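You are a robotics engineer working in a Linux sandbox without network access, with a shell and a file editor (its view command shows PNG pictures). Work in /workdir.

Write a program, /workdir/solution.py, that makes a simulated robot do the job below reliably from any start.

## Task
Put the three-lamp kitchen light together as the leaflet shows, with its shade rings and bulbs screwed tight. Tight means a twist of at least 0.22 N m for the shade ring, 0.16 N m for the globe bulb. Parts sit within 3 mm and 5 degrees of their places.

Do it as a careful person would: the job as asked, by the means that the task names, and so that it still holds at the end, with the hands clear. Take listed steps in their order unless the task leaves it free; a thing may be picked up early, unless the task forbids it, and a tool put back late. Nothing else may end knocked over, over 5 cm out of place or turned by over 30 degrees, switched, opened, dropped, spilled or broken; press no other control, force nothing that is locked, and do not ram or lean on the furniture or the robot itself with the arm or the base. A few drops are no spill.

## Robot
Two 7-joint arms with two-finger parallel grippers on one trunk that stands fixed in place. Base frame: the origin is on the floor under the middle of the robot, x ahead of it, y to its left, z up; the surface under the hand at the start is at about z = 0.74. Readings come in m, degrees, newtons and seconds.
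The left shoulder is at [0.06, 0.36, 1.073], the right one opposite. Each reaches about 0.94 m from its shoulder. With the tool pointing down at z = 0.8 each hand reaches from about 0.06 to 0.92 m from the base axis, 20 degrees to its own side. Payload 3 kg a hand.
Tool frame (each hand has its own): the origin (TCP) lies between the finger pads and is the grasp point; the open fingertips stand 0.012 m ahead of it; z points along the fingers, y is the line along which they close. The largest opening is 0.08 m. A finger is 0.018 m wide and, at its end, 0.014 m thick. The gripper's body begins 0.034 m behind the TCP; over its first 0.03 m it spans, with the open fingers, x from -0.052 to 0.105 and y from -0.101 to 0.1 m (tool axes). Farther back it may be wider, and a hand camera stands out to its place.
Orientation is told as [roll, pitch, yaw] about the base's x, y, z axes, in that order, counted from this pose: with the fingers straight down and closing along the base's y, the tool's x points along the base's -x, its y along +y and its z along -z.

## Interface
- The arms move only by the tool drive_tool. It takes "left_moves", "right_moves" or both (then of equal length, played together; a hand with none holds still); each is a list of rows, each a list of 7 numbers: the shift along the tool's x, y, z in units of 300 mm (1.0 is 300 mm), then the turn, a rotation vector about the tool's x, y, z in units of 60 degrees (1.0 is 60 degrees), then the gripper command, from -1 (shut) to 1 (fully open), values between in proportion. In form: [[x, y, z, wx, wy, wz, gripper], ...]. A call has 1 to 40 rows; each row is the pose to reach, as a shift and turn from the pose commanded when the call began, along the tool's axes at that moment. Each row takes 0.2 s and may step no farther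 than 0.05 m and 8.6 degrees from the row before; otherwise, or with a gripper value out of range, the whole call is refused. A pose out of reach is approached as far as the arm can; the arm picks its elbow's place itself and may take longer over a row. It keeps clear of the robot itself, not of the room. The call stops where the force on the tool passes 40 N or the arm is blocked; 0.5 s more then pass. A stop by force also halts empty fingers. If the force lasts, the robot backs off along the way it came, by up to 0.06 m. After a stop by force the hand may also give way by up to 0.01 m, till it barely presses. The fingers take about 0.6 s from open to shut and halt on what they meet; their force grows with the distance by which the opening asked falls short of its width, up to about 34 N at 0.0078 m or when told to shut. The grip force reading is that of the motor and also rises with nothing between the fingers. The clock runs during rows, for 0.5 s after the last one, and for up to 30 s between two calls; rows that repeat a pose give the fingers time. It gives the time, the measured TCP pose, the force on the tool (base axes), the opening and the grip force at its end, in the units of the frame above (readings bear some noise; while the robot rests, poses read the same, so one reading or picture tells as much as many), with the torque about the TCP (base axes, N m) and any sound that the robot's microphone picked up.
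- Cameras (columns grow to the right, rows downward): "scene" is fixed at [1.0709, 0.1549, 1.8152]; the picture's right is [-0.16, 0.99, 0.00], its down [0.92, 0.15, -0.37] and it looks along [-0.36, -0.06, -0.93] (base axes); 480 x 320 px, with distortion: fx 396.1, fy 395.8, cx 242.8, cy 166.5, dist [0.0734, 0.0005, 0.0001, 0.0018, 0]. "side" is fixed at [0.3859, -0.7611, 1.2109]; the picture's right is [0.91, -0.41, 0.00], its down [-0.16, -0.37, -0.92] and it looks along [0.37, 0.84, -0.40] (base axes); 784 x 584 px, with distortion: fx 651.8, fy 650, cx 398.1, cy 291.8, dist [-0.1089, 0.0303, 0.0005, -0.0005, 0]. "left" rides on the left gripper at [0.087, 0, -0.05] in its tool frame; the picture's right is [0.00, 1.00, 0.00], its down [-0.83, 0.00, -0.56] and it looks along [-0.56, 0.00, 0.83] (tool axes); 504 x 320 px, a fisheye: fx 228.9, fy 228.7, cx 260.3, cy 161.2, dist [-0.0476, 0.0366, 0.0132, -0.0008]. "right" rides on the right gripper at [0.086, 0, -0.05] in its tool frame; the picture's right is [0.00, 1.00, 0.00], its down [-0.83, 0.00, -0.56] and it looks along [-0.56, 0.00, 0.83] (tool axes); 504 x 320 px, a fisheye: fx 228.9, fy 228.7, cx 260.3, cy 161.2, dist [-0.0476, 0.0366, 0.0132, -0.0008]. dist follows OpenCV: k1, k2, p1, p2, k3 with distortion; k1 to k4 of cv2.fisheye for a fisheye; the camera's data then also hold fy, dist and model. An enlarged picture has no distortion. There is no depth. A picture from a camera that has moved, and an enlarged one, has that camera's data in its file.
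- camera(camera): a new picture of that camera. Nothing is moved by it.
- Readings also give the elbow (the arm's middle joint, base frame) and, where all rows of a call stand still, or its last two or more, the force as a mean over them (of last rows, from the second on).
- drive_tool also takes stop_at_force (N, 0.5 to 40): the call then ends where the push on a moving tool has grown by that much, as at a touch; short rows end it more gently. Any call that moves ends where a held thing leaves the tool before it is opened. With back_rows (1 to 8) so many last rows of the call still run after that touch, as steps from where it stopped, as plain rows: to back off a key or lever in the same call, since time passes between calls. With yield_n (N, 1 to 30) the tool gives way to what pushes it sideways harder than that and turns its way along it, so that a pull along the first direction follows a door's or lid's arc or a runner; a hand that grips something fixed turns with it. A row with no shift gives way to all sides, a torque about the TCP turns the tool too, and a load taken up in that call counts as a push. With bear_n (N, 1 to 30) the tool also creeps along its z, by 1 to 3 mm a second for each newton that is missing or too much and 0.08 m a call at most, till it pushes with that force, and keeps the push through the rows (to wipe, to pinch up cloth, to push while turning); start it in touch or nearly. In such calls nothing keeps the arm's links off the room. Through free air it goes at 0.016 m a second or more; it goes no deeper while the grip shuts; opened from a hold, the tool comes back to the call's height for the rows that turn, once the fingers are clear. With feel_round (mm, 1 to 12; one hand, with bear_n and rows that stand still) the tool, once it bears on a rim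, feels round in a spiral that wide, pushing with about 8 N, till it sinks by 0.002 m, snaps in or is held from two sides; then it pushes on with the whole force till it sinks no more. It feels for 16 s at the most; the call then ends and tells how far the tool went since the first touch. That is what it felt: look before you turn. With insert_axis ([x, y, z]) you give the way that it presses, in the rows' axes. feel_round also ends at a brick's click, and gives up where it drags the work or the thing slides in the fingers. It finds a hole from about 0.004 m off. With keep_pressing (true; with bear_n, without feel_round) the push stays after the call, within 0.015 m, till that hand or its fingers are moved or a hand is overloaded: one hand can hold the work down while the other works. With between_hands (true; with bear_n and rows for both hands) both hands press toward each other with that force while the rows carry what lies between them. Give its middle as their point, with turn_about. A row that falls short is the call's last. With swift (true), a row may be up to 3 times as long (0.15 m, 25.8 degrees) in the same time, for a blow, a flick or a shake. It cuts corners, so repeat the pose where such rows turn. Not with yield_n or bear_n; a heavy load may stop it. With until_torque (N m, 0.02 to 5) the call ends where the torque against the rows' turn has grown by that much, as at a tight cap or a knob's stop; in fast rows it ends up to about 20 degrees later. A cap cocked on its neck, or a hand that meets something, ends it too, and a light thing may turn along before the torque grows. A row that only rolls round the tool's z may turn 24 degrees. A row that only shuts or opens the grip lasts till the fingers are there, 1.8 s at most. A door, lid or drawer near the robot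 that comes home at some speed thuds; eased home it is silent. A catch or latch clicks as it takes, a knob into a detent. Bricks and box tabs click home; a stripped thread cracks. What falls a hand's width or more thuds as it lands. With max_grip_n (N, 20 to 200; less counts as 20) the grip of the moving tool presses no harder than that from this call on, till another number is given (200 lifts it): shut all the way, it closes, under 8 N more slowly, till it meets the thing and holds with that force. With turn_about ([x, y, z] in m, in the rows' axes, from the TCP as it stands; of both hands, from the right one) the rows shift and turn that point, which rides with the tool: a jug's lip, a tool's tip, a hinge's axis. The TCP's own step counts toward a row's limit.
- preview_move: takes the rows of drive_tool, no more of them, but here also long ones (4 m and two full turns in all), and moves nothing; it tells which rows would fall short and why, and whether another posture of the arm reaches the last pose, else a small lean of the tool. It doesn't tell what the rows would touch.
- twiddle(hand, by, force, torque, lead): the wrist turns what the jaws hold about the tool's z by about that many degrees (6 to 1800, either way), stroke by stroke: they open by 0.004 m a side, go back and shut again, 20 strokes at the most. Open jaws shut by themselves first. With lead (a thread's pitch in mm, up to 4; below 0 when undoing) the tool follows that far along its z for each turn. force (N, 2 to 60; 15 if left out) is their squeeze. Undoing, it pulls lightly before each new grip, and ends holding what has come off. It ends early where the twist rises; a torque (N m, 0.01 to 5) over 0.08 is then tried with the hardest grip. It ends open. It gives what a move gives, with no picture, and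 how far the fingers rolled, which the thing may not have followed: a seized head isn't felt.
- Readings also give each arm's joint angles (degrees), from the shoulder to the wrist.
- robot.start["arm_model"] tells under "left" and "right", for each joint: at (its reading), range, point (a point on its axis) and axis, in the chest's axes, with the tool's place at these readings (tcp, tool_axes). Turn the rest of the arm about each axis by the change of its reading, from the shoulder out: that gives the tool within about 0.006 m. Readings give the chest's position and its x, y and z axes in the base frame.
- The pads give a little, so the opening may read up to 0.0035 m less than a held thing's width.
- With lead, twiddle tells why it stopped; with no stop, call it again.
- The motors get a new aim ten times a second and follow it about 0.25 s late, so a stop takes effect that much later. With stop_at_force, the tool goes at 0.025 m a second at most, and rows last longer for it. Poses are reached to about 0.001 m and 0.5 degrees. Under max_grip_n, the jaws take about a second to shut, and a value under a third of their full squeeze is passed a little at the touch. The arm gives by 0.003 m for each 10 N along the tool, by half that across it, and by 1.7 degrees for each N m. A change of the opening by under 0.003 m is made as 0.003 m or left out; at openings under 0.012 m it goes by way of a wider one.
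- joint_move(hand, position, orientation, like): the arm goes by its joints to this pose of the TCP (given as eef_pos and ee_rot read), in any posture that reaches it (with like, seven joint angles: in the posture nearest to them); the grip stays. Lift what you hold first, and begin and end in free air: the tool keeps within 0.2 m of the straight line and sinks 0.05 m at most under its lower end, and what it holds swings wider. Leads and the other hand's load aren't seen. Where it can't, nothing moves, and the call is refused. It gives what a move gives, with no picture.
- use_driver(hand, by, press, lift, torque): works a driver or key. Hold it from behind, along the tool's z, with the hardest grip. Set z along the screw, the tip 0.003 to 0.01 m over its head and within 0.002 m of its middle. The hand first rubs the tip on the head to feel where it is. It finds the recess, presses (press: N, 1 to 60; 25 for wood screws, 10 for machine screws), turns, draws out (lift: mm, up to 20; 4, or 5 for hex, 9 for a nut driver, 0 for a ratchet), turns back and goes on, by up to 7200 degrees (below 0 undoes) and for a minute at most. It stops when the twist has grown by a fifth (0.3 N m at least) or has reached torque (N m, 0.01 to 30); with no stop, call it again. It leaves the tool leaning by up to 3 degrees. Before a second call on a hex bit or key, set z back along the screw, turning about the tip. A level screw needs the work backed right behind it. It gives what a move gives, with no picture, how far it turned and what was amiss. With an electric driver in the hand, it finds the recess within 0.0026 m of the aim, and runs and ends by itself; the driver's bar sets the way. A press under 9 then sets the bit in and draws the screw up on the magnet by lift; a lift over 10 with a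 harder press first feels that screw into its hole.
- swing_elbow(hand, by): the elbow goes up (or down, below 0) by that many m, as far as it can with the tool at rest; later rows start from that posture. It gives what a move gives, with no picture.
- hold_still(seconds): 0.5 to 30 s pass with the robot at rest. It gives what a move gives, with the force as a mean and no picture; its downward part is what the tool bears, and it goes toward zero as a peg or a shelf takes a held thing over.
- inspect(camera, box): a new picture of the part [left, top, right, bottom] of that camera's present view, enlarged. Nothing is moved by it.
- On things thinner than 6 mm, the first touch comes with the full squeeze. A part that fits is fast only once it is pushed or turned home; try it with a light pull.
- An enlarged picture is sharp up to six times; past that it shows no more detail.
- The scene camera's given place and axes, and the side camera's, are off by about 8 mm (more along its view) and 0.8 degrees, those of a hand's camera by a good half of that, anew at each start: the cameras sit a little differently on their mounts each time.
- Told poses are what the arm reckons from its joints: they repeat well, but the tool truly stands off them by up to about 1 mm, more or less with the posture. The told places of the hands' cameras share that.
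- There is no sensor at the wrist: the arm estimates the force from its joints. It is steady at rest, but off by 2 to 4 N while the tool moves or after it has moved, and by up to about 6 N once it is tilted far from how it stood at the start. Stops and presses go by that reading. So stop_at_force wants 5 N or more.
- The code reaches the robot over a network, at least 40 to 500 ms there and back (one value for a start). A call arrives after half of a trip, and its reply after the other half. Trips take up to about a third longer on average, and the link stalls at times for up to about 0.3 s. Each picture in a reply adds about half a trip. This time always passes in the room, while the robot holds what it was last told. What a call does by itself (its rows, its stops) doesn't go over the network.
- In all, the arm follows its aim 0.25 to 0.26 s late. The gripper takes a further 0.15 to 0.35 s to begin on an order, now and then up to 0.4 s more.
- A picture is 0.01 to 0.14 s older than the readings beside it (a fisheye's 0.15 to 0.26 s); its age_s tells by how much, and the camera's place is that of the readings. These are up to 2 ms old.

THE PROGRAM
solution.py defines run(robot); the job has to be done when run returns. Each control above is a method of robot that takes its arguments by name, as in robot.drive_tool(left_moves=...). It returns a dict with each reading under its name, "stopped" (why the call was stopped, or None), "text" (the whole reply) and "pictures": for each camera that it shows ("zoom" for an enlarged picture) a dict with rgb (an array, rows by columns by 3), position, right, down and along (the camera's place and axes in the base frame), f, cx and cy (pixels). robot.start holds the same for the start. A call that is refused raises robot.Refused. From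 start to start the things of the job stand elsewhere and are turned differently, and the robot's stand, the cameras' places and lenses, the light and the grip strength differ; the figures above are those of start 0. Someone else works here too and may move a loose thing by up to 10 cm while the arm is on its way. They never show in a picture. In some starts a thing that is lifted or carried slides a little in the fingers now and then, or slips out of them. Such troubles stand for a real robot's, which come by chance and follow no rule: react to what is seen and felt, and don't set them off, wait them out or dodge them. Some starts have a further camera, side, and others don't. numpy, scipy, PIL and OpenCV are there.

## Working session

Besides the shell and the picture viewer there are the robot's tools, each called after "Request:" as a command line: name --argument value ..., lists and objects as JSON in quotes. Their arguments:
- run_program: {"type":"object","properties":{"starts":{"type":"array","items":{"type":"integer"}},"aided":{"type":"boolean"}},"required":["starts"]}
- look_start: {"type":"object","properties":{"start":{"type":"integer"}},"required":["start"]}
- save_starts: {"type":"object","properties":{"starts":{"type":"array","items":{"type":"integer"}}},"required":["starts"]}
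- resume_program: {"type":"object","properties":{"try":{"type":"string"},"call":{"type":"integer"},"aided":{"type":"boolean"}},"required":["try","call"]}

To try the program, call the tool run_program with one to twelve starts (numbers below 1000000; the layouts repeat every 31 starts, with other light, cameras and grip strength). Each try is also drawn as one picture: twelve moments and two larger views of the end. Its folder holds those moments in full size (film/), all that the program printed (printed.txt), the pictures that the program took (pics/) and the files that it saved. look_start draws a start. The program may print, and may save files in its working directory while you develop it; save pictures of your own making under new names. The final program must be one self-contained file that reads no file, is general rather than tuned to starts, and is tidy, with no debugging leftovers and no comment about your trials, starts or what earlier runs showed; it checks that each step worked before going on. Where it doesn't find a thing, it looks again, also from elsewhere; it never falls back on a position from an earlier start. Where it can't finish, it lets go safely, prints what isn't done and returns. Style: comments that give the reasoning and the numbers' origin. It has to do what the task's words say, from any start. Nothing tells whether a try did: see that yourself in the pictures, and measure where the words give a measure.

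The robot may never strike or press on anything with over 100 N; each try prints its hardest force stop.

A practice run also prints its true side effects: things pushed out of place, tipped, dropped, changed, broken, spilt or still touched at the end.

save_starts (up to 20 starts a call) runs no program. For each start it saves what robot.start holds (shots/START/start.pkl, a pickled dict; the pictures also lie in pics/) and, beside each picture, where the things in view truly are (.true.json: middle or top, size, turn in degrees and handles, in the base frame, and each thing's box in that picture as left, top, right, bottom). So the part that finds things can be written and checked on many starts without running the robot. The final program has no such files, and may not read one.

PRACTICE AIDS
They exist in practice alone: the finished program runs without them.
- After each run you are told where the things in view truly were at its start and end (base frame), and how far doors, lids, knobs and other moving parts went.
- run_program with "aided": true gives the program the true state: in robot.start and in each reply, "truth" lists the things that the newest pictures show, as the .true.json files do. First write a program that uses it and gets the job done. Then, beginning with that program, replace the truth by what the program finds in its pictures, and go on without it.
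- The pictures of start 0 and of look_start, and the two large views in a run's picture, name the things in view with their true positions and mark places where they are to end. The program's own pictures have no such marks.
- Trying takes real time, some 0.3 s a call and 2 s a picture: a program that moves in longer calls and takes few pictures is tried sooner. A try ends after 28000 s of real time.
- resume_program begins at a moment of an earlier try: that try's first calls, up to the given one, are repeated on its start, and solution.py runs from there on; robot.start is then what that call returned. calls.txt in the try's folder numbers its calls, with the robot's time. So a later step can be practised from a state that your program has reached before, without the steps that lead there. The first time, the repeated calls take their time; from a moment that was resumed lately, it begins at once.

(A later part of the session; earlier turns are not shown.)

```bash
cd /workdir && ls && wc -l src/*.py && cat dev/build.sh && cat dev/tail.py
```

```text
__pycache__
dev
old
pics
runs
shots
solution.py
src
start0
tmp
   42 src/a_head.py
  168 src/b_see.py
   82 src/c_find.py
  256 src/d_arm.py
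  165 src/e_plan.py
  444 src/f_job.py
 1157 total
#!/bin/bash
# usage: dev/build.sh [dev] [extra file]
cd /workdir; cat src/[a-z]_*.py > solution.py
[ "$1" = dev ] && cat dev/tail.py >> solution.py
[ -n "$2" ] && cat $2 >> solution.py
python3 -m py_compile solution.py && wc -l solution.py


# ======== DEV ONLY: logging against the truth ========
import pickle as _pk, traceback as _tb, builtins as _b
_S={'truth':[], 'fits':[], 'n':0, 'job':None, 'views':{}}
_LOG=open('log.txt','w')
def _f(v,k=1,n=1): return '['+' '.join(f'{x*k:.{n}f}' for x in np.ravel(v))+']'
def _t(): return _S['job'].left.readings['time'] if _S['job'] else 0
def log(*a): _b.print(f'{_t():6.1f}',*a,file=_LOG,flush=True)
def print(*a): log('PRINT',*a); ("took a twist" in str(a[0])) or _b.print(f"{_t():.0f}",*[str(x)[:150] for x in a])
_N={'sleeve':'brass sleeve','ring':'shade ring','shade':'barn shade','bulb':'globe bulb'}
def _near(kind,foot,axis=Z):
    if kind=='socket':
        L=[t for t in _S['truth'] if t['name'].startswith('three')]
        if not L: return ''
        a=np.radians(L[0]['yaw']); P=sockets_of(np.array(L[0]['centre']),np.array([np.cos(a),np.sin(a)]))
        return 'dT'+_f(min((foot-p for p in P),key=np.linalg.norm),1e3)
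    L=[t for t in _S['truth'] if t['name']==_N[kind]]
    if not L: return ''
    c=foot+axis*PARTS[kind].height/2; t=min(L,key=lambda t:np.linalg.norm(c-t['centre']))
    return 'dT'+_f(c-t['centre'],1e3)+f" tilt {t['tilt']}"
class _R:
    def __init__(s,r): s.r=r; s.start=r.start; s.Refused=r.Refused
    def __getattr__(s,name):
        def call(**k):
            o=getattr(s.r,name)(**k); _S['n']+=1
            if 'truth' in o and o.get('pictures'): _S['truth']=o['truth']
            if name=='drive_tool':
                h='left' if 'left_moves' in k else 'right'
                ex=' | '.join(l for l in o['text'].split('\n') if ('heard' in l or 'short' in l or 'reach' in l))[:200]
                log(f"  c{_S['n']} {h[0]} n{len(k[h+'_moves'])}",{a:b for a,b in k.items() if 'moves' not in a} or '',_f(o[h+'_eef_pos'],1e3),_f(o[h+'_ee_rot']),'J',_f(o[h+'_joint angles'],1,0),'F',_f(o[h+'_force']),'Tz',o[h+'_ft_torque'][2],'w',round(o[h+'_gripper_width']*1e3,1),o[h+'_finger_force'],('STOP '+o['stopped'][:140]) if o['stopped'] else '',ex)
            if name=='joint_move':
                h=k['hand']; log(f"  c{_S['n']} JOINT {h}",k,_f(o[h+'_eef_pos'],1e3),_f(o[h+'_ee_rot']),'J',_f(o[h+'_joint angles'],1,0),o['stopped'],o['text'][:200].replace('\n',' | '))
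            return o
        return call
_look=Arm.look
def look(s,*a):
    v=_look(s,*a); v.n=_S['n']; _S['views'][v.n]=dict(lens={k:x for k,x in v.lens.items() if k!='rgb'},eye=v.eye,axes=v.axes,side=s.side,pos=s.position,rot=s.rotation,truth=_S['truth'],t=_t()); return v
Arm.look=look
_depth=[0]
def _wrapfit(fn,tag):
    def w(view,kind,*a,**k):
        _depth[0]+=1; r=fn(view,kind,*a,**k); _depth[0]-=1
        if not _depth[0]:
            _S['fits'].append((tag,view.n,kind,a,k,tuple(r),_tb.extract_stack()[-2].name))
            if r.support>0.55 or _tb.extract_stack()[-2].name!='look_in_hand' or kind!='bulb': log(f' {tag} {kind} v{view.n} {_tb.extract_stack()[-2].name} sup {r.support:.2f} d',_f(r.foot-a[0],1e3),'ax',_f(r.axis[:2],57.3),_near(kind,r.foot,r.axis))
        return r
    return w
fit=_wrapfit(fit,'fit'); search=_wrapfit(search,'search')
def _wrap(cls,name,after=None):
    fn=getattr(cls,name)
    def w(s,*a,**k):
        log('>',name,*[getattr(x,'side',None) or (x.kind+_f(x.foot,1e3,0) if hasattr(x,'kind') else _f(x,1e3,0) if isinstance(x,np.ndarray) else x) for x in a])
        r=fn(s,*a,**k)
        if after: after(s,r)
        return r
    setattr(cls,name,w)
for _n in('install','take','put_on','put_down','screw','tighten','set_aside','place_bar','free_rings','let_go'): _wrap(Job,_n)
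_wrap(Job,'look_at_socket')
_wrap(Job,'survey',lambda s,r:[log('  ',t.kind,_f(t.foot,1e3,0),_f(t.axis,1,2)) for t in s.loose]+[log('   front',s.front)])
_wrap(Job,'locate_bar',lambda s,r:log('   sockets',_f(s.sockets[:,:2],1e3)))
_wrap(Arm,'calibrate',lambda s,r:log('   mount',_f(s.mount,1e3),_f(s.mount_turn,1,2)))
_init=Job.__init__
def _i(s,r): _init(s,r); _S['job']=s
Job.__init__=_i
_run=run
def run(robot):
    try: _run(_R(robot))
    except Exception: print('EXC'); _b.print(_tb.format_exc()[-900:]); log(_tb.format_exc())
    finally: _pk.dump({k:_S[k] for k in('fits','views')},open('dbg.pkl','wb'))
```

```bash
cd /workdir && cat src/a_head.py src/b_see.py
```

```text
"""Assemble the three-lamp kitchen light: sleeves, shades, shade rings, bulbs."""
import itertools
from collections import namedtuple

import cv2
import numpy as np
from scipy.ndimage import gaussian_filter1d, maximum_filter
from scipy.optimize import least_squares
from scipy.spatial.transform import Rotation

X, Y, Z = np.eye(3)
MM = 0.001
TABLE = 0.74
SOCKET_TOP = TABLE + 0.105


def unit(v):
    return v / np.maximum(np.linalg.norm(v, axis=-1, keepdims=True), 1e-12)


def turn(vector):
    """Rotation matrix of a rotation vector in degrees."""
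    return Rotation.from_rotvec(vector, degrees=True).as_matrix()


def spin_between(a, b):
    """The rotation vector, in degrees and in the axes of a, that turns a into b."""
    return Rotation.from_matrix(a.T @ b).as_rotvec(degrees=True)


def at(place, z):
    return np.array([place[0], place[1], z], float)


def apart(a, b):
    """Distance seen from above."""
    return np.linalg.norm(np.asarray(a)[..., :2] - np.asarray(b)[..., :2], axis=-1)


def angle(a, b):
    return np.degrees(np.arccos(np.clip(a @ b, -1, 1)))


# ---------------------------------------------------------------- seeing

# All parts are turned about an axis. An outline is given in mm from the part's foot:
# circles as (radius, height, the way its end face looks, whether it is an outer edge),
# walls as (radius, height, radius, height), and a ball as (radius, height).
Shape = namedtuple("Shape", "circles walls ball")
SHAPES = {
    "socket": Shape([(15.4, 0, 1, False), (18.0, 0, 1, False)], [], None),
    "sleeve": Shape([(23.9, 35, 1, True), (21.1, 35, 1, False), (23.9, 0, -1, True), (21.1, 0, -1, False)],
                    [(23.9, 0, 23.9, 35)], None),
    "ring": Shape([(26.9, 16, 1, True), (21.0, 16, 1, False), (26.9, 0, -1, True), (21.0, 0, -1, False)],
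                  [(26.9, 0, 26.9, 16)], None),
    "shade": Shape([(72.0, 34, 1, True), (70.6, 34, 1, False), (20.6, 2, 1, False)], [], None),
    "bulb": Shape([(18.1, 37.5, 0, True)], [(13.3, 24, 17.8, 37)], (23.5, 53.5)),  # a card or socket hides the cap
    "held bulb": Shape([(13.0, 5.2, -1, True), (12.8, 22.2, 0, True), (18.1, 37.5, 0, True)],
                       [(12.8, 6, 12.8, 22), (13.3, 24, 17.8, 37)], (23.5, 53.5)),
}


def outline(shape, foot, axis, eye):
    """Points on the edges of a part that face the eye, and for each a direction across the edge."""
    height = (eye - foot) @ axis
    toward = unit(eye - foot - height * axis + 1e-9 * X)
    off, aside = (eye - foot) @ toward, np.cross(axis, toward)

    def radial(a):
        return np.outer(np.cos(a), toward) + np.outer(np.sin(a), aside)

    around = (np.arange(48) + 0.5) * np.pi / 24
    points, across = [], []
    for r, z, end, outer in shape.circles:
        out = radial(around)
        p = foot + (r * out + z * axis) * MM
        seen = (end * (height - z * MM) > 0) | (outer & (off * np.cos(around) > r * MM))
        points.append(p[seen])
        across.append(unit(np.cross(np.cross(axis, out), p - eye))[seen])
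    for r0, z0, r1, z1 in shape.walls:
        slope = (r1 - r0) / (z1 - z0)
        cosine = (r0 * MM + slope * (height - z0 * MM)) / max(off, 1e-6)
        if abs(cosine) < 1:
            for out in radial(np.arccos(cosine) * np.array([1, -1])):
                t = np.linspace(0.1, 0.9, int((z1 - z0) / 3))[:, None]
                points.append(foot + ((r0 + t * (r1 - r0)) * out + (z0 + t * (z1 - z0)) * axis) * MM)
                across.append(np.tile(unit(out - slope * axis), (len(t), 1)))
    points, across = np.vstack(points), np.vstack(across)
    if shape.ball:
        r, middle = shape.ball[0] * MM, foot + shape.ball[1] * MM * axis
        rays = unit(points - eye)
        hidden = ((np.linalg.norm(np.cross(middle - eye, rays), axis=1) < r)
                  & ((points - middle) @ unit(eye - middle) < 0))
        sine, sight = r / np.linalg.norm(eye - middle), unit(eye - middle)
        out = sine * sight + np.sqrt(1 - sine ** 2) * (
            np.outer(np.cos(around), np.cross(aside, sight)) + np.outer(np.sin(around), aside))
        out = out[out @ axis > -0.55]  # below that the neck begins
        points, across = np.vstack([points[~hidden], middle + r * out]), np.vstack([across[~hidden], out])
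    return points, across


class View:
    """A picture together with the place and axes (right, down, along) of its camera."""

    def __init__(self, picture, eye=None, axes=None):
        self.lens = picture
        self.eye = np.array(picture["position"]) if eye is None else eye
        self.axes = np.array([picture[k] for k in ("right", "down", "along")]) if axes is None else axes
        # On a log scale, light and colour cast only add a constant; the 20 keeps grain in black low.
        self.log = cv2.GaussianBlur(np.log(picture["rgb"].astype(np.float32) + 20), (0, 0), 0.8)
        self.slope = [cv2.Sobel(self.log, -1, *d, scale=1 / 8) for d in ((1, 0), (0, 1))]

    def project(self, points):
        x, y, z = np.moveaxis((points - self.eye) @ self.axes.T, -1, 0)
        lens = self.lens
        if lens.get("model") == "fisheye":
            r = np.hypot(x, y) + 1e-12
            t = np.minimum(np.arctan2(r, z), 1.5)
            gain = t * (1 + sum(k * t ** (2 * i + 2) for i, k in enumerate(lens["dist"]))) / r
            x, y = x * gain, y * gain
        else:
            x, y = x / np.maximum(z, 1e-3), y / np.maximum(z, 1e-3)
            if lens.get("model") == "radial":
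                k1, k2, p1, p2, k3 = lens["dist"]
                rr = np.minimum(x * x + y * y, 2)
                gain = 1 + k1 * rr + k2 * rr ** 2 + k3 * rr ** 3
                x, y = (x * gain + 2 * p1 * x * y + p2 * (rr + 2 * x * x),
                        y * gain + 2 * p2 * x * y + p1 * (rr + 2 * y * y))
        return np.stack([lens["cx"] + lens["f"] * x, lens["cy"] + lens.get("fy", lens["f"]) * y], -1)

    @staticmethod
    def sample(image, pixels, outside=0):
        pixels = pixels.astype(np.float32)
        return cv2.remap(image, pixels[..., 0], pixels[..., 1], cv2.INTER_LINEAR, borderValue=(outside,) * 3)

    def shows(self, pixels):
        return np.all((pixels > 2) & (pixels < np.array(self.log.shape[1::-1]) - 3), axis=-1)

    def edges(self, pixels, normals, reach):
        """Strength (0 to 1) of edges square to each normal, at whole pixel steps along it."""
        line = pixels[:, None] + normals[:, None] * np.arange(-reach, reach + 1)[:, None]
        gx, gy = (self.sample(s, line) for s in self.slope)
        nx, ny = normals.T[:, :, None, None]
        g = np.maximum(np.linalg.norm(gx * nx + gy * ny, axis=2) - np.linalg.norm(gx * ny - gy * nx, axis=2), 0)
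        return g / (g + 0.04)


Fit = namedtuple("Fit", "foot axis support pixels")


def fit(view, kind, foot, axis=Z, shifts=(), turns=(), pivot=None):
    """Lay a part's outline on the edges of a picture.

    The part may shift by up to each of `shifts` (vectors, m) and turn about `pivot` by up to each of
    `turns` (rotation vectors, degrees). The whole range is searched before refining, since rims lie
    only 2 to 3 mm apart. `support` is the share of the outline that then lies on an edge.
    """
    foot, axis = np.array(foot, float), np.array(axis, float)
    pivot = foot if pivot is None else pivot
    shift = np.array([*shifts, *[0 * Z] * len(turns)], float)
    spin = np.array([*[0 * Z] * len(shifts), *turns], float)
    total = np.zeros(len(shift))
    for span in (1, 0.4, 0, 0, 0):
        points, across = outline(SHAPES[kind], foot, axis, view.eye)
        pixels = view.project(points)
        inside = view.shows(pixels)
        if inside.mean() < 0.5:
            return Fit(foot, axis, 0.0, pixels[:0])
        points, across, pixels = points[inside], across[inside], pixels[inside]
        normals = view.project(points + MM * across) - pixels
        scale = np.linalg.norm(normals, axis=1)  # pixels per mm
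        normals /= scale[:, None]
        motion = shift[:, None] + np.cross(np.radians(spin)[:, None], points - pivot)
        effect = (motion * across).sum(2) * scale / MM  # pixels across each edge, per freedom
        if span:
            size = span * np.sqrt((effect ** 2).mean(1))
            step = 1.0
            while np.prod(2 * np.round(size / step) + 1) > 12000:
                step *= 1.15
            tries = np.array(list(itertools.product(
                *[np.linspace(-span, span, 2 * n + 1) if n else [0] for n in np.round(size / step).astype(int)])))
            reach = int(min(span * np.abs(effect).sum(0).max(), 150)) + 3
            strength = gaussian_filter1d(view.edges(pixels, normals, reach), step / 2, axis=1)
            index = np.clip(np.rint(tries @ effect) + reach, 0, 2 * reach).astype(int)
            score = strength[np.arange(len(points)), index].mean(1) - 0.01 * ((tries + total) ** 2).sum(1)
            move = tries[score.argmax()]
        else:
            strength = view.edges(pixels, normals, 4)
            rows, k = np.arange(len(points)), strength[:, 1:-1].argmax(1) + 1
            before, peak, after = (strength[rows, k + d] for d in (-1, 0, 1))
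            found = (peak > 0.3) & (peak >= before) & (peak >= after)
            offset = k - 4 + np.clip(0.5 * (after - before) / np.maximum(2 * peak - before - after, 1e-6), -1, 1)
            slack = np.maximum(0.25 * scale, 0.6)  # the parts are made of flat facets, 0.2 mm off round
            weight = found * peak / (1 + (offset / slack) ** 2) / slack ** 2
            move = np.linalg.solve((effect * weight) @ effect.T + np.eye(len(shift)),
                                   (effect * weight) @ offset - total)
        total += move
        rotation = turn(move @ spin)
        foot, axis = pivot + rotation @ (foot - pivot) + move @ shift, rotation @ axis
    good = found & (np.abs(offset - move @ effect) < 1.5 * slack)
    return Fit(foot, axis, good.mean(), (pixels + normals * offset[:, None])[good])


def search(view, kind, foot, doubt, depth=0.0):
    """Fit an upright part whose place is known to `doubt`, and its range from the camera to `depth`."""
    steps = np.arange(-int(doubt / 0.0125), int(doubt / 0.0125) + 1) * 0.012
    shifts = [min(doubt, 0.01) * X, min(doubt, 0.01) * Y] + [depth * unit(view.eye - foot)] * (depth > 0)
    return max((fit(view, kind, foot + [dx, dy, 0], shifts=shifts) for dx in steps for dy in steps),
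               key=lambda result: result.support)
```

```bash
cd /workdir && cat src/c_find.py src/d_arm.py
```

```text
CELL = 0.002  # of the map of the table; it covers all that the arms reach
GRID = np.stack(np.meshgrid(np.arange(0.48, 1.04, CELL), np.arange(-0.62, 0.72, CELL), indexing="ij"), -1)

# What colour a part shows in level bands round its axis: (colour, height, radii, weight), in mm.
BANDS = {
    "sleeve": [("brass", 35, 10, 23, 0.6), ("brass", 2, 17, 23, 0.4), ("brass", 17, 40, 50, -1)],
    "ring": [("dark", 16, 20, 27, 0.6), ("dark", 1, 20, 27, 0.4), ("dark", 8, 37, 46, -1), ("dark", 8, 0, 7, -0.1)],
    "shade": [("white", 34, 45, 70, 1), ("white", 2, 0, 17, -0.3), ("white", 34, 76, 90, -0.7)],
    "bulb": [("white", 53, 0, 22, 1), ("white", 53, 28, 38, -0.7)],
}


def ramp(value, low, high):
    return np.clip((value - low) / (high - low), 0, 1)


class Map:
    """A wide picture, sorted into colours and laid flat at any height.

    Colours are taken against the wood, which fills most of the view, so that the light drops out.
    Against it brass has 0.5 less blue on the log scale, white 0.35 more, and black is 1.0 darker.
    """

    def __init__(self, view):
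        self.view, self.pixels = view, {}
        table = view.sample(view.log, self.level(TABLE), np.nan)[(GRID[..., 0] > 0.58) & (GRID[..., 0] < 0.9)]
        change = view.log - np.nanmedian(table, axis=0)
        light, blue = change.mean(2), change[..., 2] - change[..., 0]
        brass = ramp(-blue, 0.15, 0.35)
        self.colours = {
            "brass": brass,
            "dark": ramp(-light, 0.3, 0.7) * (1 - brass),
            "white": ramp(blue, 0.1, 0.25) * ramp(light, -0.3, 0),
            "wood": ramp(-np.abs(blue), -0.22, -0.12) * ramp(light, -0.7, -0.5),
        }

    def level(self, z):
        if z not in self.pixels:
            self.pixels[z] = self.view.project(np.dstack([GRID, np.full(GRID.shape[:2], z)]))
        return self.pixels[z]

    def flat(self, colour, z):
        return self.view.sample(self.colours[colour], self.level(z))

    def parts(self, kind, z):
        """Upright parts with their foot at height z, as (rank, foot); steep views rank higher."""
        radius = np.hypot(*np.mgrid[-45:46, -45:46]) * CELL / MM
        score = 0
        for colour, height, inner, outer, weight in BANDS[kind]:
            band = ((radius >= inner) & (radius <= outer)).astype(np.float32)
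            score = score + weight * cv2.filter2D(self.flat(colour, z + height * MM), -1, band / band.sum())
        score = cv2.GaussianBlur(score, (0, 0), 1)
        found = []
        for cell in map(tuple, np.argwhere((score == maximum_filter(score, 21)) & (score > 0.55))):
            foot = at(GRID[cell], z)
            slant = angle(unit(self.view.eye - foot), Z)
            if slant < 55:  # flatter views smear the parts into each other
                found.append((score[cell] - slant / 300, foot))
        return found

    def front(self):
        """The x of the table's near edge."""
        wood = self.flat("wood", TABLE)[:, np.abs(GRID[0, :, 1] - self.view.eye[1]) < 0.2]
        return GRID[np.argmax(wood.mean(1) > 0.6), 0, 0]

    def bar(self):
        """Middle and direction of the bar: a dark field of 460 x 80 mm, 22 mm high."""
        dark = self.flat("dark", TABLE + 0.022)
        rows, columns = dark.shape
        best = (0, None, None)
        for degrees in range(-90, 90, 2):
            warp = cv2.getRotationMatrix2D((columns / 2, rows / 2), degrees, 1)
            warp[1, 2] += (columns - rows) / 2
            turned = cv2.warpAffine(dark, warp, (columns, columns))
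            score = 2.2 * cv2.blur(turned, (231, 41)) - 1.2 * cv2.blur(turned, (251, 61))
            _, peak, _, place = cv2.minMaxLoc(score)
            if peak > best[0]:
                column, row = cv2.invertAffineTransform(warp) @ [*place, 1]
                best = (peak, GRID[0, 0] + CELL * np.array([row, column]), turn(-degrees * Z) @ Y)
        return best[1:] if best[0] > 0.6 else None


# ---------------------------------------------------------------- moving

Pose = namedtuple("Pose", "position rotation")
DOWN = np.diag([-1.0, 1.0, -1.0])  # the tool's axes at roll, pitch and yaw 0
# From the arm's model: the wrist's middle lies 0.207 m behind the TCP and 0.088 m off the tool's axis,
# and the arm is straight with the wrist 0.719 m from the shoulder.
HAND_LENGTH, HAND_OFFSET, ARM_LENGTH = 0.207, 0.088, 0.719
REACH = 0.79  # level distance from the shoulder with the tool upright; 0.01 m short of the straight arm
TRAVEL = 0.94  # the fingertips clear a standing bulb, and what they hold clears sockets and shades
OVERVIEW = 1.06
TOUCH = 7  # N; the force reading is up to 4 N off in motion


class Setback(Exception):
    """A step did not work; it may be tried again after a new look."""


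class Arm:
    """One arm with its gripper and its camera."""

    def __init__(self, robot, side, readings):
        self.robot, self.side, self.readings = robot, side, readings
        model = robot.start["arm_model"][side]
        self.shoulder = np.array(readings["chest position"]) + np.array(readings["chest axes"]).T @ model["point"][0]
        self.outward = np.sign(self.shoulder[1])
        # The wrist joint turns the hand against the arm's heading; 20 degrees are kept off its stops.
        self.wrist_sign = -np.sign(np.dot(model["axis"][6], model["tool_axes"][2]))
        self.wrist_range = np.sort(self.wrist_sign * np.array(model["range"][6])) + [20, -20]
        self.lens = robot.start["pictures"][side]
        self.mount = self.rotation.T @ (self.lens["position"] - self.position)
        self.mount_axes = np.array([self.lens[k] for k in ("right", "down", "along")]) @ self.rotation
        self.mount_turn = np.zeros(3)
        self.calibrated = False
        self.grip = 1.0
        self.aim = Pose(self.position, self.rotation)  # the commanded pose, from which rows count
        self.origin = None  # where it took what it holds

    def reading(self, name):
        return np.array(self.readings[f"{self.side}_{name}"])

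    @property
    def position(self):
        return self.reading("eef_pos")

    @property
    def rotation(self):
        return Rotation.from_euler("xyz", self.reading("ee_rot"), degrees=True).as_matrix() @ DOWN

    @property
    def width(self):
        return float(self.reading("gripper_width"))

    @property
    def twist(self):
        """The torque against a clockwise turn, with an offset that drifts by 0.2 N m while the arm moves."""
        return self.reading("ft_torque")[2]

    @property
    def wrist(self):
        return self.wrist_sign * self.reading("joint angles")[6]

    @property
    def wound(self):
        """Joints 1 and 3 nearly share an axis, and in time wind up against each other to their stops."""
        return abs(self.reading("joint angles")[2]) > 40

    def heading(self, place):
        return np.degrees(np.arctan2(place[1] - self.shoulder[1], place[0] - self.shoulder[0]))

    def distance(self, place):
        return apart(place, self.shoulder)

    def reaches(self, pose):
        x, y, z = pose.rotation.T @ (pose.position - self.shoulder)
        return np.hypot(np.hypot(x, y) - HAND_OFFSET, z - HAND_LENGTH) < ARM_LENGTH - 0.003

    def lean(self, place):
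        """By how many degrees the fingers have to point outward to get to a place, with 7 mm to spare."""
        span, hand = np.linalg.norm(place - self.shoulder), np.hypot(HAND_LENGTH, HAND_OFFSET)
        bend = np.arccos(min((span ** 2 + hand ** 2 - (ARM_LENGTH - 0.007) ** 2) / (2 * span * hand), 1))
        slope = np.arcsin((self.shoulder[2] - place[2]) / span)
        return max(np.degrees(np.arctan2(HAND_LENGTH, HAND_OFFSET) - slope - bend), 0)

    def wrists(self):
        """The turns of the wrist to choose a hold from."""
        return np.arange(self.wrist_range[0] + 15, self.wrist_range[1] - 5, 6)

    def within_reach(self, place):
        excess = max(self.distance(place) - REACH, 0)
        return place - excess * unit(at(place - self.shoulder, 0))

    def upright(self, place, wrist=0):
        """The pose with the tool straight down at a place and the wrist turned by that much."""
        return Pose(place, turn((self.heading(place) + wrist) * Z) @ DOWN)

    def levelled(self):
        """The tool's axes with any lean taken out."""
        return turn(np.degrees(np.cross(-self.aim.rotation[:, 2], Z))) @ self.aim.rotation

    def drive(self, rows, **options):
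        """Play rows of (shift in m, turn in degrees) along the tool's axes; tells why they stopped."""
        moves = [[*map(float, shift / 0.3), *map(float, spin / 60), float(self.grip)] for shift, spin in rows]
        reply = self.robot.drive_tool(**{f"{self.side}_moves": moves}, **options)
        self.readings.update(reply)
        # The arm stops up to 1 mm from its aim, anew each time, so readings only pull the reckoning part way.
        shift, spin = rows[-1]
        position, rotation = self.aim.position + self.aim.rotation @ shift, self.aim.rotation @ turn(spin)
        slip, twist = self.position - position, spin_between(rotation, self.rotation)
        gain = 1 if reply["stopped"] or np.linalg.norm(slip) > 0.003 or np.linalg.norm(twist) > 2 else 0.35
        self.aim = Pose(position + gain * slip, rotation @ turn(gain * twist))
        return reply["stopped"]

    def follow(self, poses, speed=0.045, **options):
        """Straight lines through the poses, eased at both ends of each; speed is in m a row."""
        last, path = self.aim, []
        for pose in poses:
            shift, spin = pose.position - last.position, spin_between(last.rotation, pose.rotation)
            size = max(np.linalg.norm(shift) / speed, np.linalg.norm(spin) / (speed * 175))
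            if size > 0.05:
                k = np.arange(int(size + 0.7) + 3)
                steps = np.minimum(1, (1 + np.minimum(k, k[::-1])) / 3)
                path += [Pose(last.position + t * shift, last.rotation @ turn(t * spin))
                         for t in np.cumsum(steps) / steps.sum()]
                last = pose
        path.append(poses[-1])
        for first in range(0, len(path), 40):
            base = self.aim
            stopped = self.drive([(base.rotation.T @ (p.position - base.position), spin_between(base.rotation, p.rotation))
                                  for p in path[first:first + 40]], **options)
            if stopped:
                return stopped
        return None

    def go(self, *poses, within=0.003):
        """Move through free air and make sure of the arrival."""
        goal = poses[-1]
        for _ in range(3):
            error = np.linalg.norm(self.position - goal.position)
            if len(poses) == 1 and error < within and np.linalg.norm(spin_between(self.rotation, goal.rotation)) < 1:
                return
            stopped = self.follow(poses)
            if stopped:
                raise Setback(f"the {self.side} arm was stopped: {stopped}")
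            if np.linalg.norm(self.reading("force")) > 1.5 * TOUCH:
                raise Setback(f"the {self.side} hand has met something")
            poses = [goal]
        if np.linalg.norm(self.position - goal.position) > max(within, 0.004):
            raise Setback(f"the {self.side} arm does not get to its aim")

    def touch(self, pose):
        """Move slowly until the pose or a touch; tells how much of the way was left."""
        for _ in range(2):  # noise can pass for a touch, but hardly twice
            self.follow([pose], stop_at_force=TOUCH)
            rest = np.linalg.norm(self.position - pose.position)
            if rest < 0.002:
                break
        return rest

    def roll(self, degrees, sink=0.0, step=23.5, rest=1, **options):
        """Turn the hand about its axis, clockwise from above, and advance it along the axis."""
        count = int(abs(degrees) / step) + 1
        return self.drive([(sink * t * Z, degrees * t * Z) for t in [*np.arange(1, count + 1) / count, *[1] * rest]],
                          **options)

    def travel(self, pose, height=TRAVEL, **options):
        """Up, across and down to a pose, the way round that the wrist joint allows."""
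        yaw = np.degrees(np.arctan2(-pose.rotation[1, 0], -pose.rotation[0, 0]))
        middle = self.wrist_range.mean()
        swing = (yaw - self.heading(pose.position) - middle + 180) % 360 - 180 + middle - self.wrist
        poses = []
        if apart(pose.position, self.position) > 0.003 or abs(swing) > 5:
            poses.append(Pose(at(self.aim.position, max(height, self.aim.position[2])), self.aim.rotation))
            if abs(swing) > 80:
                self.go(poses.pop())
                self.roll(-swing, rest=0)
            poses.append(Pose(at(pose.position, max(height, pose.position[2])), pose.rotation))
        self.go(*poses, pose, **options)

    def open(self, width):
        self.grip, self.origin = min(width / 0.04 - 1, 1), None
        self.drive([(0 * Z, 0 * Z)])

    def shut(self, force):
        self.grip = -1
        self.drive([(0 * Z, 0 * Z)], max_grip_n=force)

    def park(self):
        """Out of the other arm's way and clear of the table."""
        self.travel(self.upright(np.array([0.47, 0.5 * self.outward, 1.05])), within=0.015)
        if self.wound:
            _, second, _, fourth, _, sixth, _ = self.reading("joint angles")
            like = [-self.outward * self.heading(self.position), second, 0, fourth, 0, sixth, 0]
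            try:
                self.readings.update(self.robot.joint_move(
                    hand=self.side, position=self.position.tolist(), orientation=self.reading("ee_rot").tolist(),
                    like=[float(joint) for joint in like]))
            except self.robot.Refused:
                print(f"The {self.side} arm stays in its posture.")
            self.aim = Pose(self.position, self.rotation)

    def look(self, point=None, radius=None):
        """The camera's whole view, or an enlargement of that radius round a point."""
        rotation = self.rotation
        eye, correction = self.position + rotation @ self.mount, turn(rotation @ self.mount_turn)
        if point is None:
            picture = self.robot.camera(camera=self.side)["pictures"][self.side]
        else:
            whole = View(self.lens, eye, self.mount_axes @ rotation.T @ correction.T)
            half = np.clip(self.lens["f"] * np.arctan2(radius, np.linalg.norm(point - eye)), 42, 135)
            size = np.array(self.lens["rgb"].shape[1::-1])
            middle = np.clip(whole.project(point), half, size - half)
            box = [int(v) for v in (*(middle - half), *(middle + half))]
            picture = self.robot.inspect(camera=self.side, box=box)["pictures"]["zoom"]
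        return View(picture, eye, np.array([picture[k] for k in ("right", "down", "along")]) @ correction.T)

    def calibrate(self, socket):
        """Find how the camera really sits on the hand: seen from all round, a socket must stay put.

        The told mount is some 7 mm off, and a sleeve has 1 mm of play.
        """
        sightings = []
        for wrist, ahead, aside, above in [(0, 0, 0, 0.09), (-70, 0, 0, 0.045), (-70, -0.03, 0, 0.14),
                                           (0, 0, 0.06, 0.06), (0, -0.03, -0.06, 0.05),
                                           (70, 0, 0, 0.045), (70, 0.04, 0, 0.13)]:
            rotation = self.upright(socket, wrist).rotation
            place = self.within_reach(socket + above * Z - rotation @ [ahead, aside, 0])
            self.travel(Pose(place, rotation), height=SOCKET_TOP + 0.04 if sightings else TRAVEL)
            doubt = 0.024 if sightings else 0.036
            view = self.look(socket, 0.022 + doubt)
            result = search(view, "socket", socket, doubt, depth=0.012)
            if result.support > 0.6:
                sightings.append((result.foot - view.eye, view.eye, self.rotation))
                if len(sightings) == 1:
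                    ray = result.foot - view.eye
                    socket = at(result.foot - 0.5 * ray * (result.foot[2] - socket[2]) / ray[2], socket[2])
            elif not sightings:
                break
        if len(sightings) < 5:
            raise Setback(f"the {self.side} camera did not see the socket")

        def misses(x):
            out = [x[3:6] / 5]  # the mount's turn is known to be small
            for ray, eye, rotation in sightings:
                miss = eye + rotation @ x[:3] * MM + turn(rotation @ x[3:6]) @ ray - socket - [*x[6:] * MM, 0]
                out.append((miss - 0.7 * unit(ray) * (miss @ unit(ray))) / MM)  # range is the weaker measure
            return np.concatenate(out)

        solved = least_squares(misses, np.zeros(8), loss="soft_l1", f_scale=0.3)
        solved = least_squares(misses, solved.x, loss="cauchy", f_scale=0.5)
        if np.sum(np.linalg.norm(solved.fun.reshape(-1, 3)[1:], axis=1) < 0.9) < 5:
            raise Setback(f"the {self.side} camera's views of the socket disagree")
        self.mount = self.mount + solved.x[:3] * MM
        self.mount_turn = self.mount_turn + solved.x[3:6]
        self.calibrated = True
```

```bash
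cd /workdir && cat src/e_plan.py
```

```text
# ---------------------------------------------------------------- the things on the table

SOCKET_PITCH = 0.165
SIDES = ("left", "middle", "right")
LEFT, MIDDLE, RIGHT = range(3)

# Sizes in m. grasp: the TCP above the foot; width: the opening read when it is held; gape: the opening
# to come down round it; seat: its foot against the socket's top when it is put on; lean: how many
# degrees the hand may lean in order to reach it.
Part = namedtuple("Part", "radius height grasp width gape seat lean")
PARTS = {
    "sleeve": Part(0.024, 0.035, 0.026, 0.047, 0.064, -0.051, 7),
    "shade": Part(0.0725, 0.034, 0.035, 0.0022, 0.02, -0.016, 25),  # by its rim; any deeper and a finger tips it
    "ring": Part(0.027, 0.016, 0.015, 0.0525, 0.068, -0.003, 5),  # the fingertips are 3 mm off the table
    "bulb": Part(0.0235, 0.077, 0.0535, 0.0468, 0.062, -0.011, 31),  # at the globe's equator
    "socket": Part(0.02, 0.0, -0.025, 0.039, 0.06, 0.0, 15),  # the bar's handle; its "foot" is its top
}
Held = namedtuple("Held", "kind foot axis")  # in the tool's axes
BULB_IN_CARD = TABLE + 0.004


class Thing:
    """A part that lies loose."""

    def __init__(self, kind, foot, axis=Z):
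        self.kind, self.foot, self.axis = kind, foot, axis

    @property
    def middle(self):
        """A fit is surest of this point."""
        return self.foot + 0.6 * PARTS[self.kind].height * self.axis

    def column(self):
        part = PARTS[self.kind]
        return [*self.foot[:2], part.radius, self.foot[2] + part.height]


def sockets_of(middle, direction):
    return np.array([at(middle[:2] + k * SOCKET_PITCH * direction[:2], SOCKET_TOP) for k in (1, 0, -1)])


def bar_columns(sockets, shades=()):
    """The bar, 460 x 80 x 22 mm, as upright cylinders (x, y, radius, top), with shades on the given sockets."""
    middle, along = sockets[MIDDLE, :2], unit(sockets[LEFT] - sockets[RIGHT])[:2]
    across = np.array([-along[1], along[0]])
    columns = [[*(middle + s * along), 0.043, TABLE + 0.022] for s in np.linspace(-0.19, 0.19, 13)]
    columns += [[*(middle + s * along + t * across), 0.017, TABLE + 0.022] for s in (-0.218, 0.218) for t in (-0.028, 0.028)]
    columns += [[*socket[:2], 0.025, SOCKET_TOP] for socket in sockets]
    return columns + [[*sockets[k, :2], PARTS["shade"].radius, SOCKET_TOP + 0.018] for k in shades]


def hand_points(gape):
    """Points on the lower faces of the hand, in the tool's axes."""
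    # From x, to x, half the width and z of: fingertips, finger roots, body, camera, and the last two farther back.
    faces = [(-0.01, 0.01, gape / 2 + 0.015, 0.012), (-0.012, 0.012, gape / 2 + 0.03, -0.012),
             (-0.032, 0.032, 0.101, -0.034), (-0.052, 0.105, 0.04, -0.034),
             (-0.032, 0.032, 0.101, -0.08), (-0.052, 0.105, 0.04, -0.08)]
    return np.array([[x, y, z] for x0, x1, half, z in faces for x in np.linspace(x0, x1, int((x1 - x0) / 0.015) + 2)
                     for y in np.linspace(-half, half, int(half / 0.0075) + 2)])


Choice = namedtuple("Choice", "cost room pose")


def choose(arm, kind, foot, options, columns):
    """The best of some (cost, pose) at a part: within reach, and with room to come straight down."""
    hand, best = hand_points(PARTS[kind].gape), Choice(np.inf, -np.inf, None)
    columns = np.array([c for c in columns if 0.01 < apart(c, foot) < 0.3] + [[0, 0, 0, 0]])
    for cost, pose in sorted(options, key=lambda option: option[0]):
        if cost < best.cost and arm.reaches(pose):
            points = pose.position + hand @ pose.rotation.T
            gaps = apart(points[:, None], columns) - columns[:, 2]
            room = np.min(gaps[points[:, 2:] < columns[:, 3] + 0.004], initial=0.02)  # 20 mm are plenty
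            cost += (0.02 - room) / 0.005 + max(0.008 - room, 0) / MM  # the survey errs by 3 mm
            if cost < best.cost and room > 0 and points[:, 2].min() > TABLE + MM:
                best = Choice(cost, room, pose)
    return best


def awkward(arm, kind, wrist):
    """A shade is best held by the rim next to the shoulder, all else with the wrist straight."""
    return abs(wrist + (arm.outward * 90 if kind == "shade" else 0)) / 60


def taking(arm, kind, foot, columns, pitches=(0,)):
    """How to grip a standing part. The hand leans only to reach it, or by one of `pitches` to get at it."""
    part, options = PARTS[kind], []
    for wrist, pitch in itertools.product(arm.wrists(), pitches):
        rotation = arm.upright(foot, wrist).rotation
        place = foot + part.grasp * Z - (arm.outward * part.radius if kind == "shade" else 0) * rotation[:, 1]
        place[2] += 0.009 * np.sin(np.radians(abs(pitch)))  # a fingertip's corner comes that much lower
        lean = arm.lean(place)
        rotation = turn(lean * unit(np.cross(place - arm.shoulder, Z))) @ rotation @ turn(pitch * Y)
        if lean < part.lean:
            options.append((0.3 * (lean + abs(pitch)) + awkward(arm, kind, wrist), Pose(place, rotation)))
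    return choose(arm, kind, foot, options, columns)


def righted(rotation, held, foot):
    """The hand's pose, near that level rotation, for the held part to stand upright at a place."""
    axis = rotation @ held.axis
    if angle(axis, Z) > 1.5:  # less is within the error of a fit
        rotation = turn(angle(axis, Z) * unit(np.cross(axis, Z))) @ rotation
    return Pose(foot - rotation @ held.foot, rotation)


def placing(arm, held, foot, columns):
    """How to set the held part upright at a place."""
    options = [(awkward(arm, held.kind, wrist), righted(arm.upright(foot, wrist).rotation, held, foot))
               for wrist in arm.wrists()]
    return choose(arm, held.kind, foot, options, columns)


def lookup(table_map, places):
    cells = np.clip(np.rint((places[..., :2] - GRID[0, 0]) / CELL).astype(int), 0, np.array(table_map.shape) - 1)
    return table_map[cells[..., 0], cells[..., 1]]


def swept_gaps(points, sockets, options):
    """The least distance of each point from the bar while it moves to each of the optional places."""
    steps = [sockets + t * (options - sockets) for t in np.linspace(0.2, 1, 9)]
    return np.min([gap_to_bar(points, s[:, MIDDLE], unit(s[:, LEFT] - s[:, RIGHT])) for s in steps], axis=0)


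def gap_to_bar(points, middles, directions):
    """Level distance of each point from the bar's edge, for each of its poses."""
    offset = points[:, :2] - middles[:, None, :2]
    along = (offset * directions[:, None, :2]).sum(2)
    across = offset[..., 0] * directions[:, None, 1] - offset[..., 1] * directions[:, None, 0]
    return np.hypot(np.maximum(np.abs(along) - 0.23, 0), np.maximum(np.abs(across) - 0.04, 0))


def plan_bar(sockets, loose, fixtures, strange, shoulders):
    """Where to set the bar so that the left hand reaches all sockets and the right hand the right one.

    Screwing needs an upright hand, which rarely reaches the right socket as the bar lies, and the bulbs
    can only get to the left hand by way of a socket that both reach. Sleeves and rings in the way can be
    set aside, at a cost; shades and the bulbs' card must be missed.
    """
    middle, direction = sockets[MIDDLE], unit(sockets[LEFT] - sockets[RIGHT])
    x, y, swing = (a.ravel() for a in np.meshgrid(np.arange(0.66, 0.82, 0.005), np.arange(-0.14, 0.14, 0.005),
                                                  np.arange(-24, 25, 3)))
    directions = Rotation.from_rotvec(np.outer(swing, Z), degrees=True).apply(direction)
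    options = (np.c_[x, y, np.full(len(x), SOCKET_TOP)][:, None]
               + SOCKET_PITCH * np.arange(2, -1, -1)[:, None] * directions[:, None])
    reached = np.maximum(apart(options, shoulders[0]).max(1), apart(options[:, RIGHT], shoulders[1])) < REACH - 0.004
    options, swing = options[reached], swing[reached]
    columns = np.array([thing.column() for thing in loose] + fixtures)
    gaps = swept_gaps(columns, sockets, options) - columns[:, 2]
    nearest = apart(columns[None, :, None], options[:, None]).min(2)
    cost = 8 * apart(options[:, MIDDLE], middle) + 0.01 * np.abs(swing) - 8 * options[:, MIDDLE, 0]
    for k, kind in enumerate([thing.kind for thing in loose] + ["card"] * len(fixtures)):
        if kind == "sleeve":
            cost += (gaps[:, k] < 0.012) | (nearest[:, k] < 0.088)
        elif kind == "ring":
            cost += 0.5 * (gaps[:, k] < 0.012) + 0.7 * (nearest[:, k] < 0.135)
        else:
            cost += 20 * ramp(-gaps[:, k], -0.015, 0) + 100 * (gaps[:, k] < 0.004)
            if kind == "bulb":  # the back of the hand has to pass the shade on the right socket
                cost += 10 * ramp(-nearest[:, k], -0.14, -0.12)
    for end in (LEFT, MIDDLE, RIGHT):  # the turning hand needs 0.11 m round a socket
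        cost += 10 * ramp(-lookup(strange, options[:, end]), -0.11, -0.07)
    return options[cost.argmin()]
```

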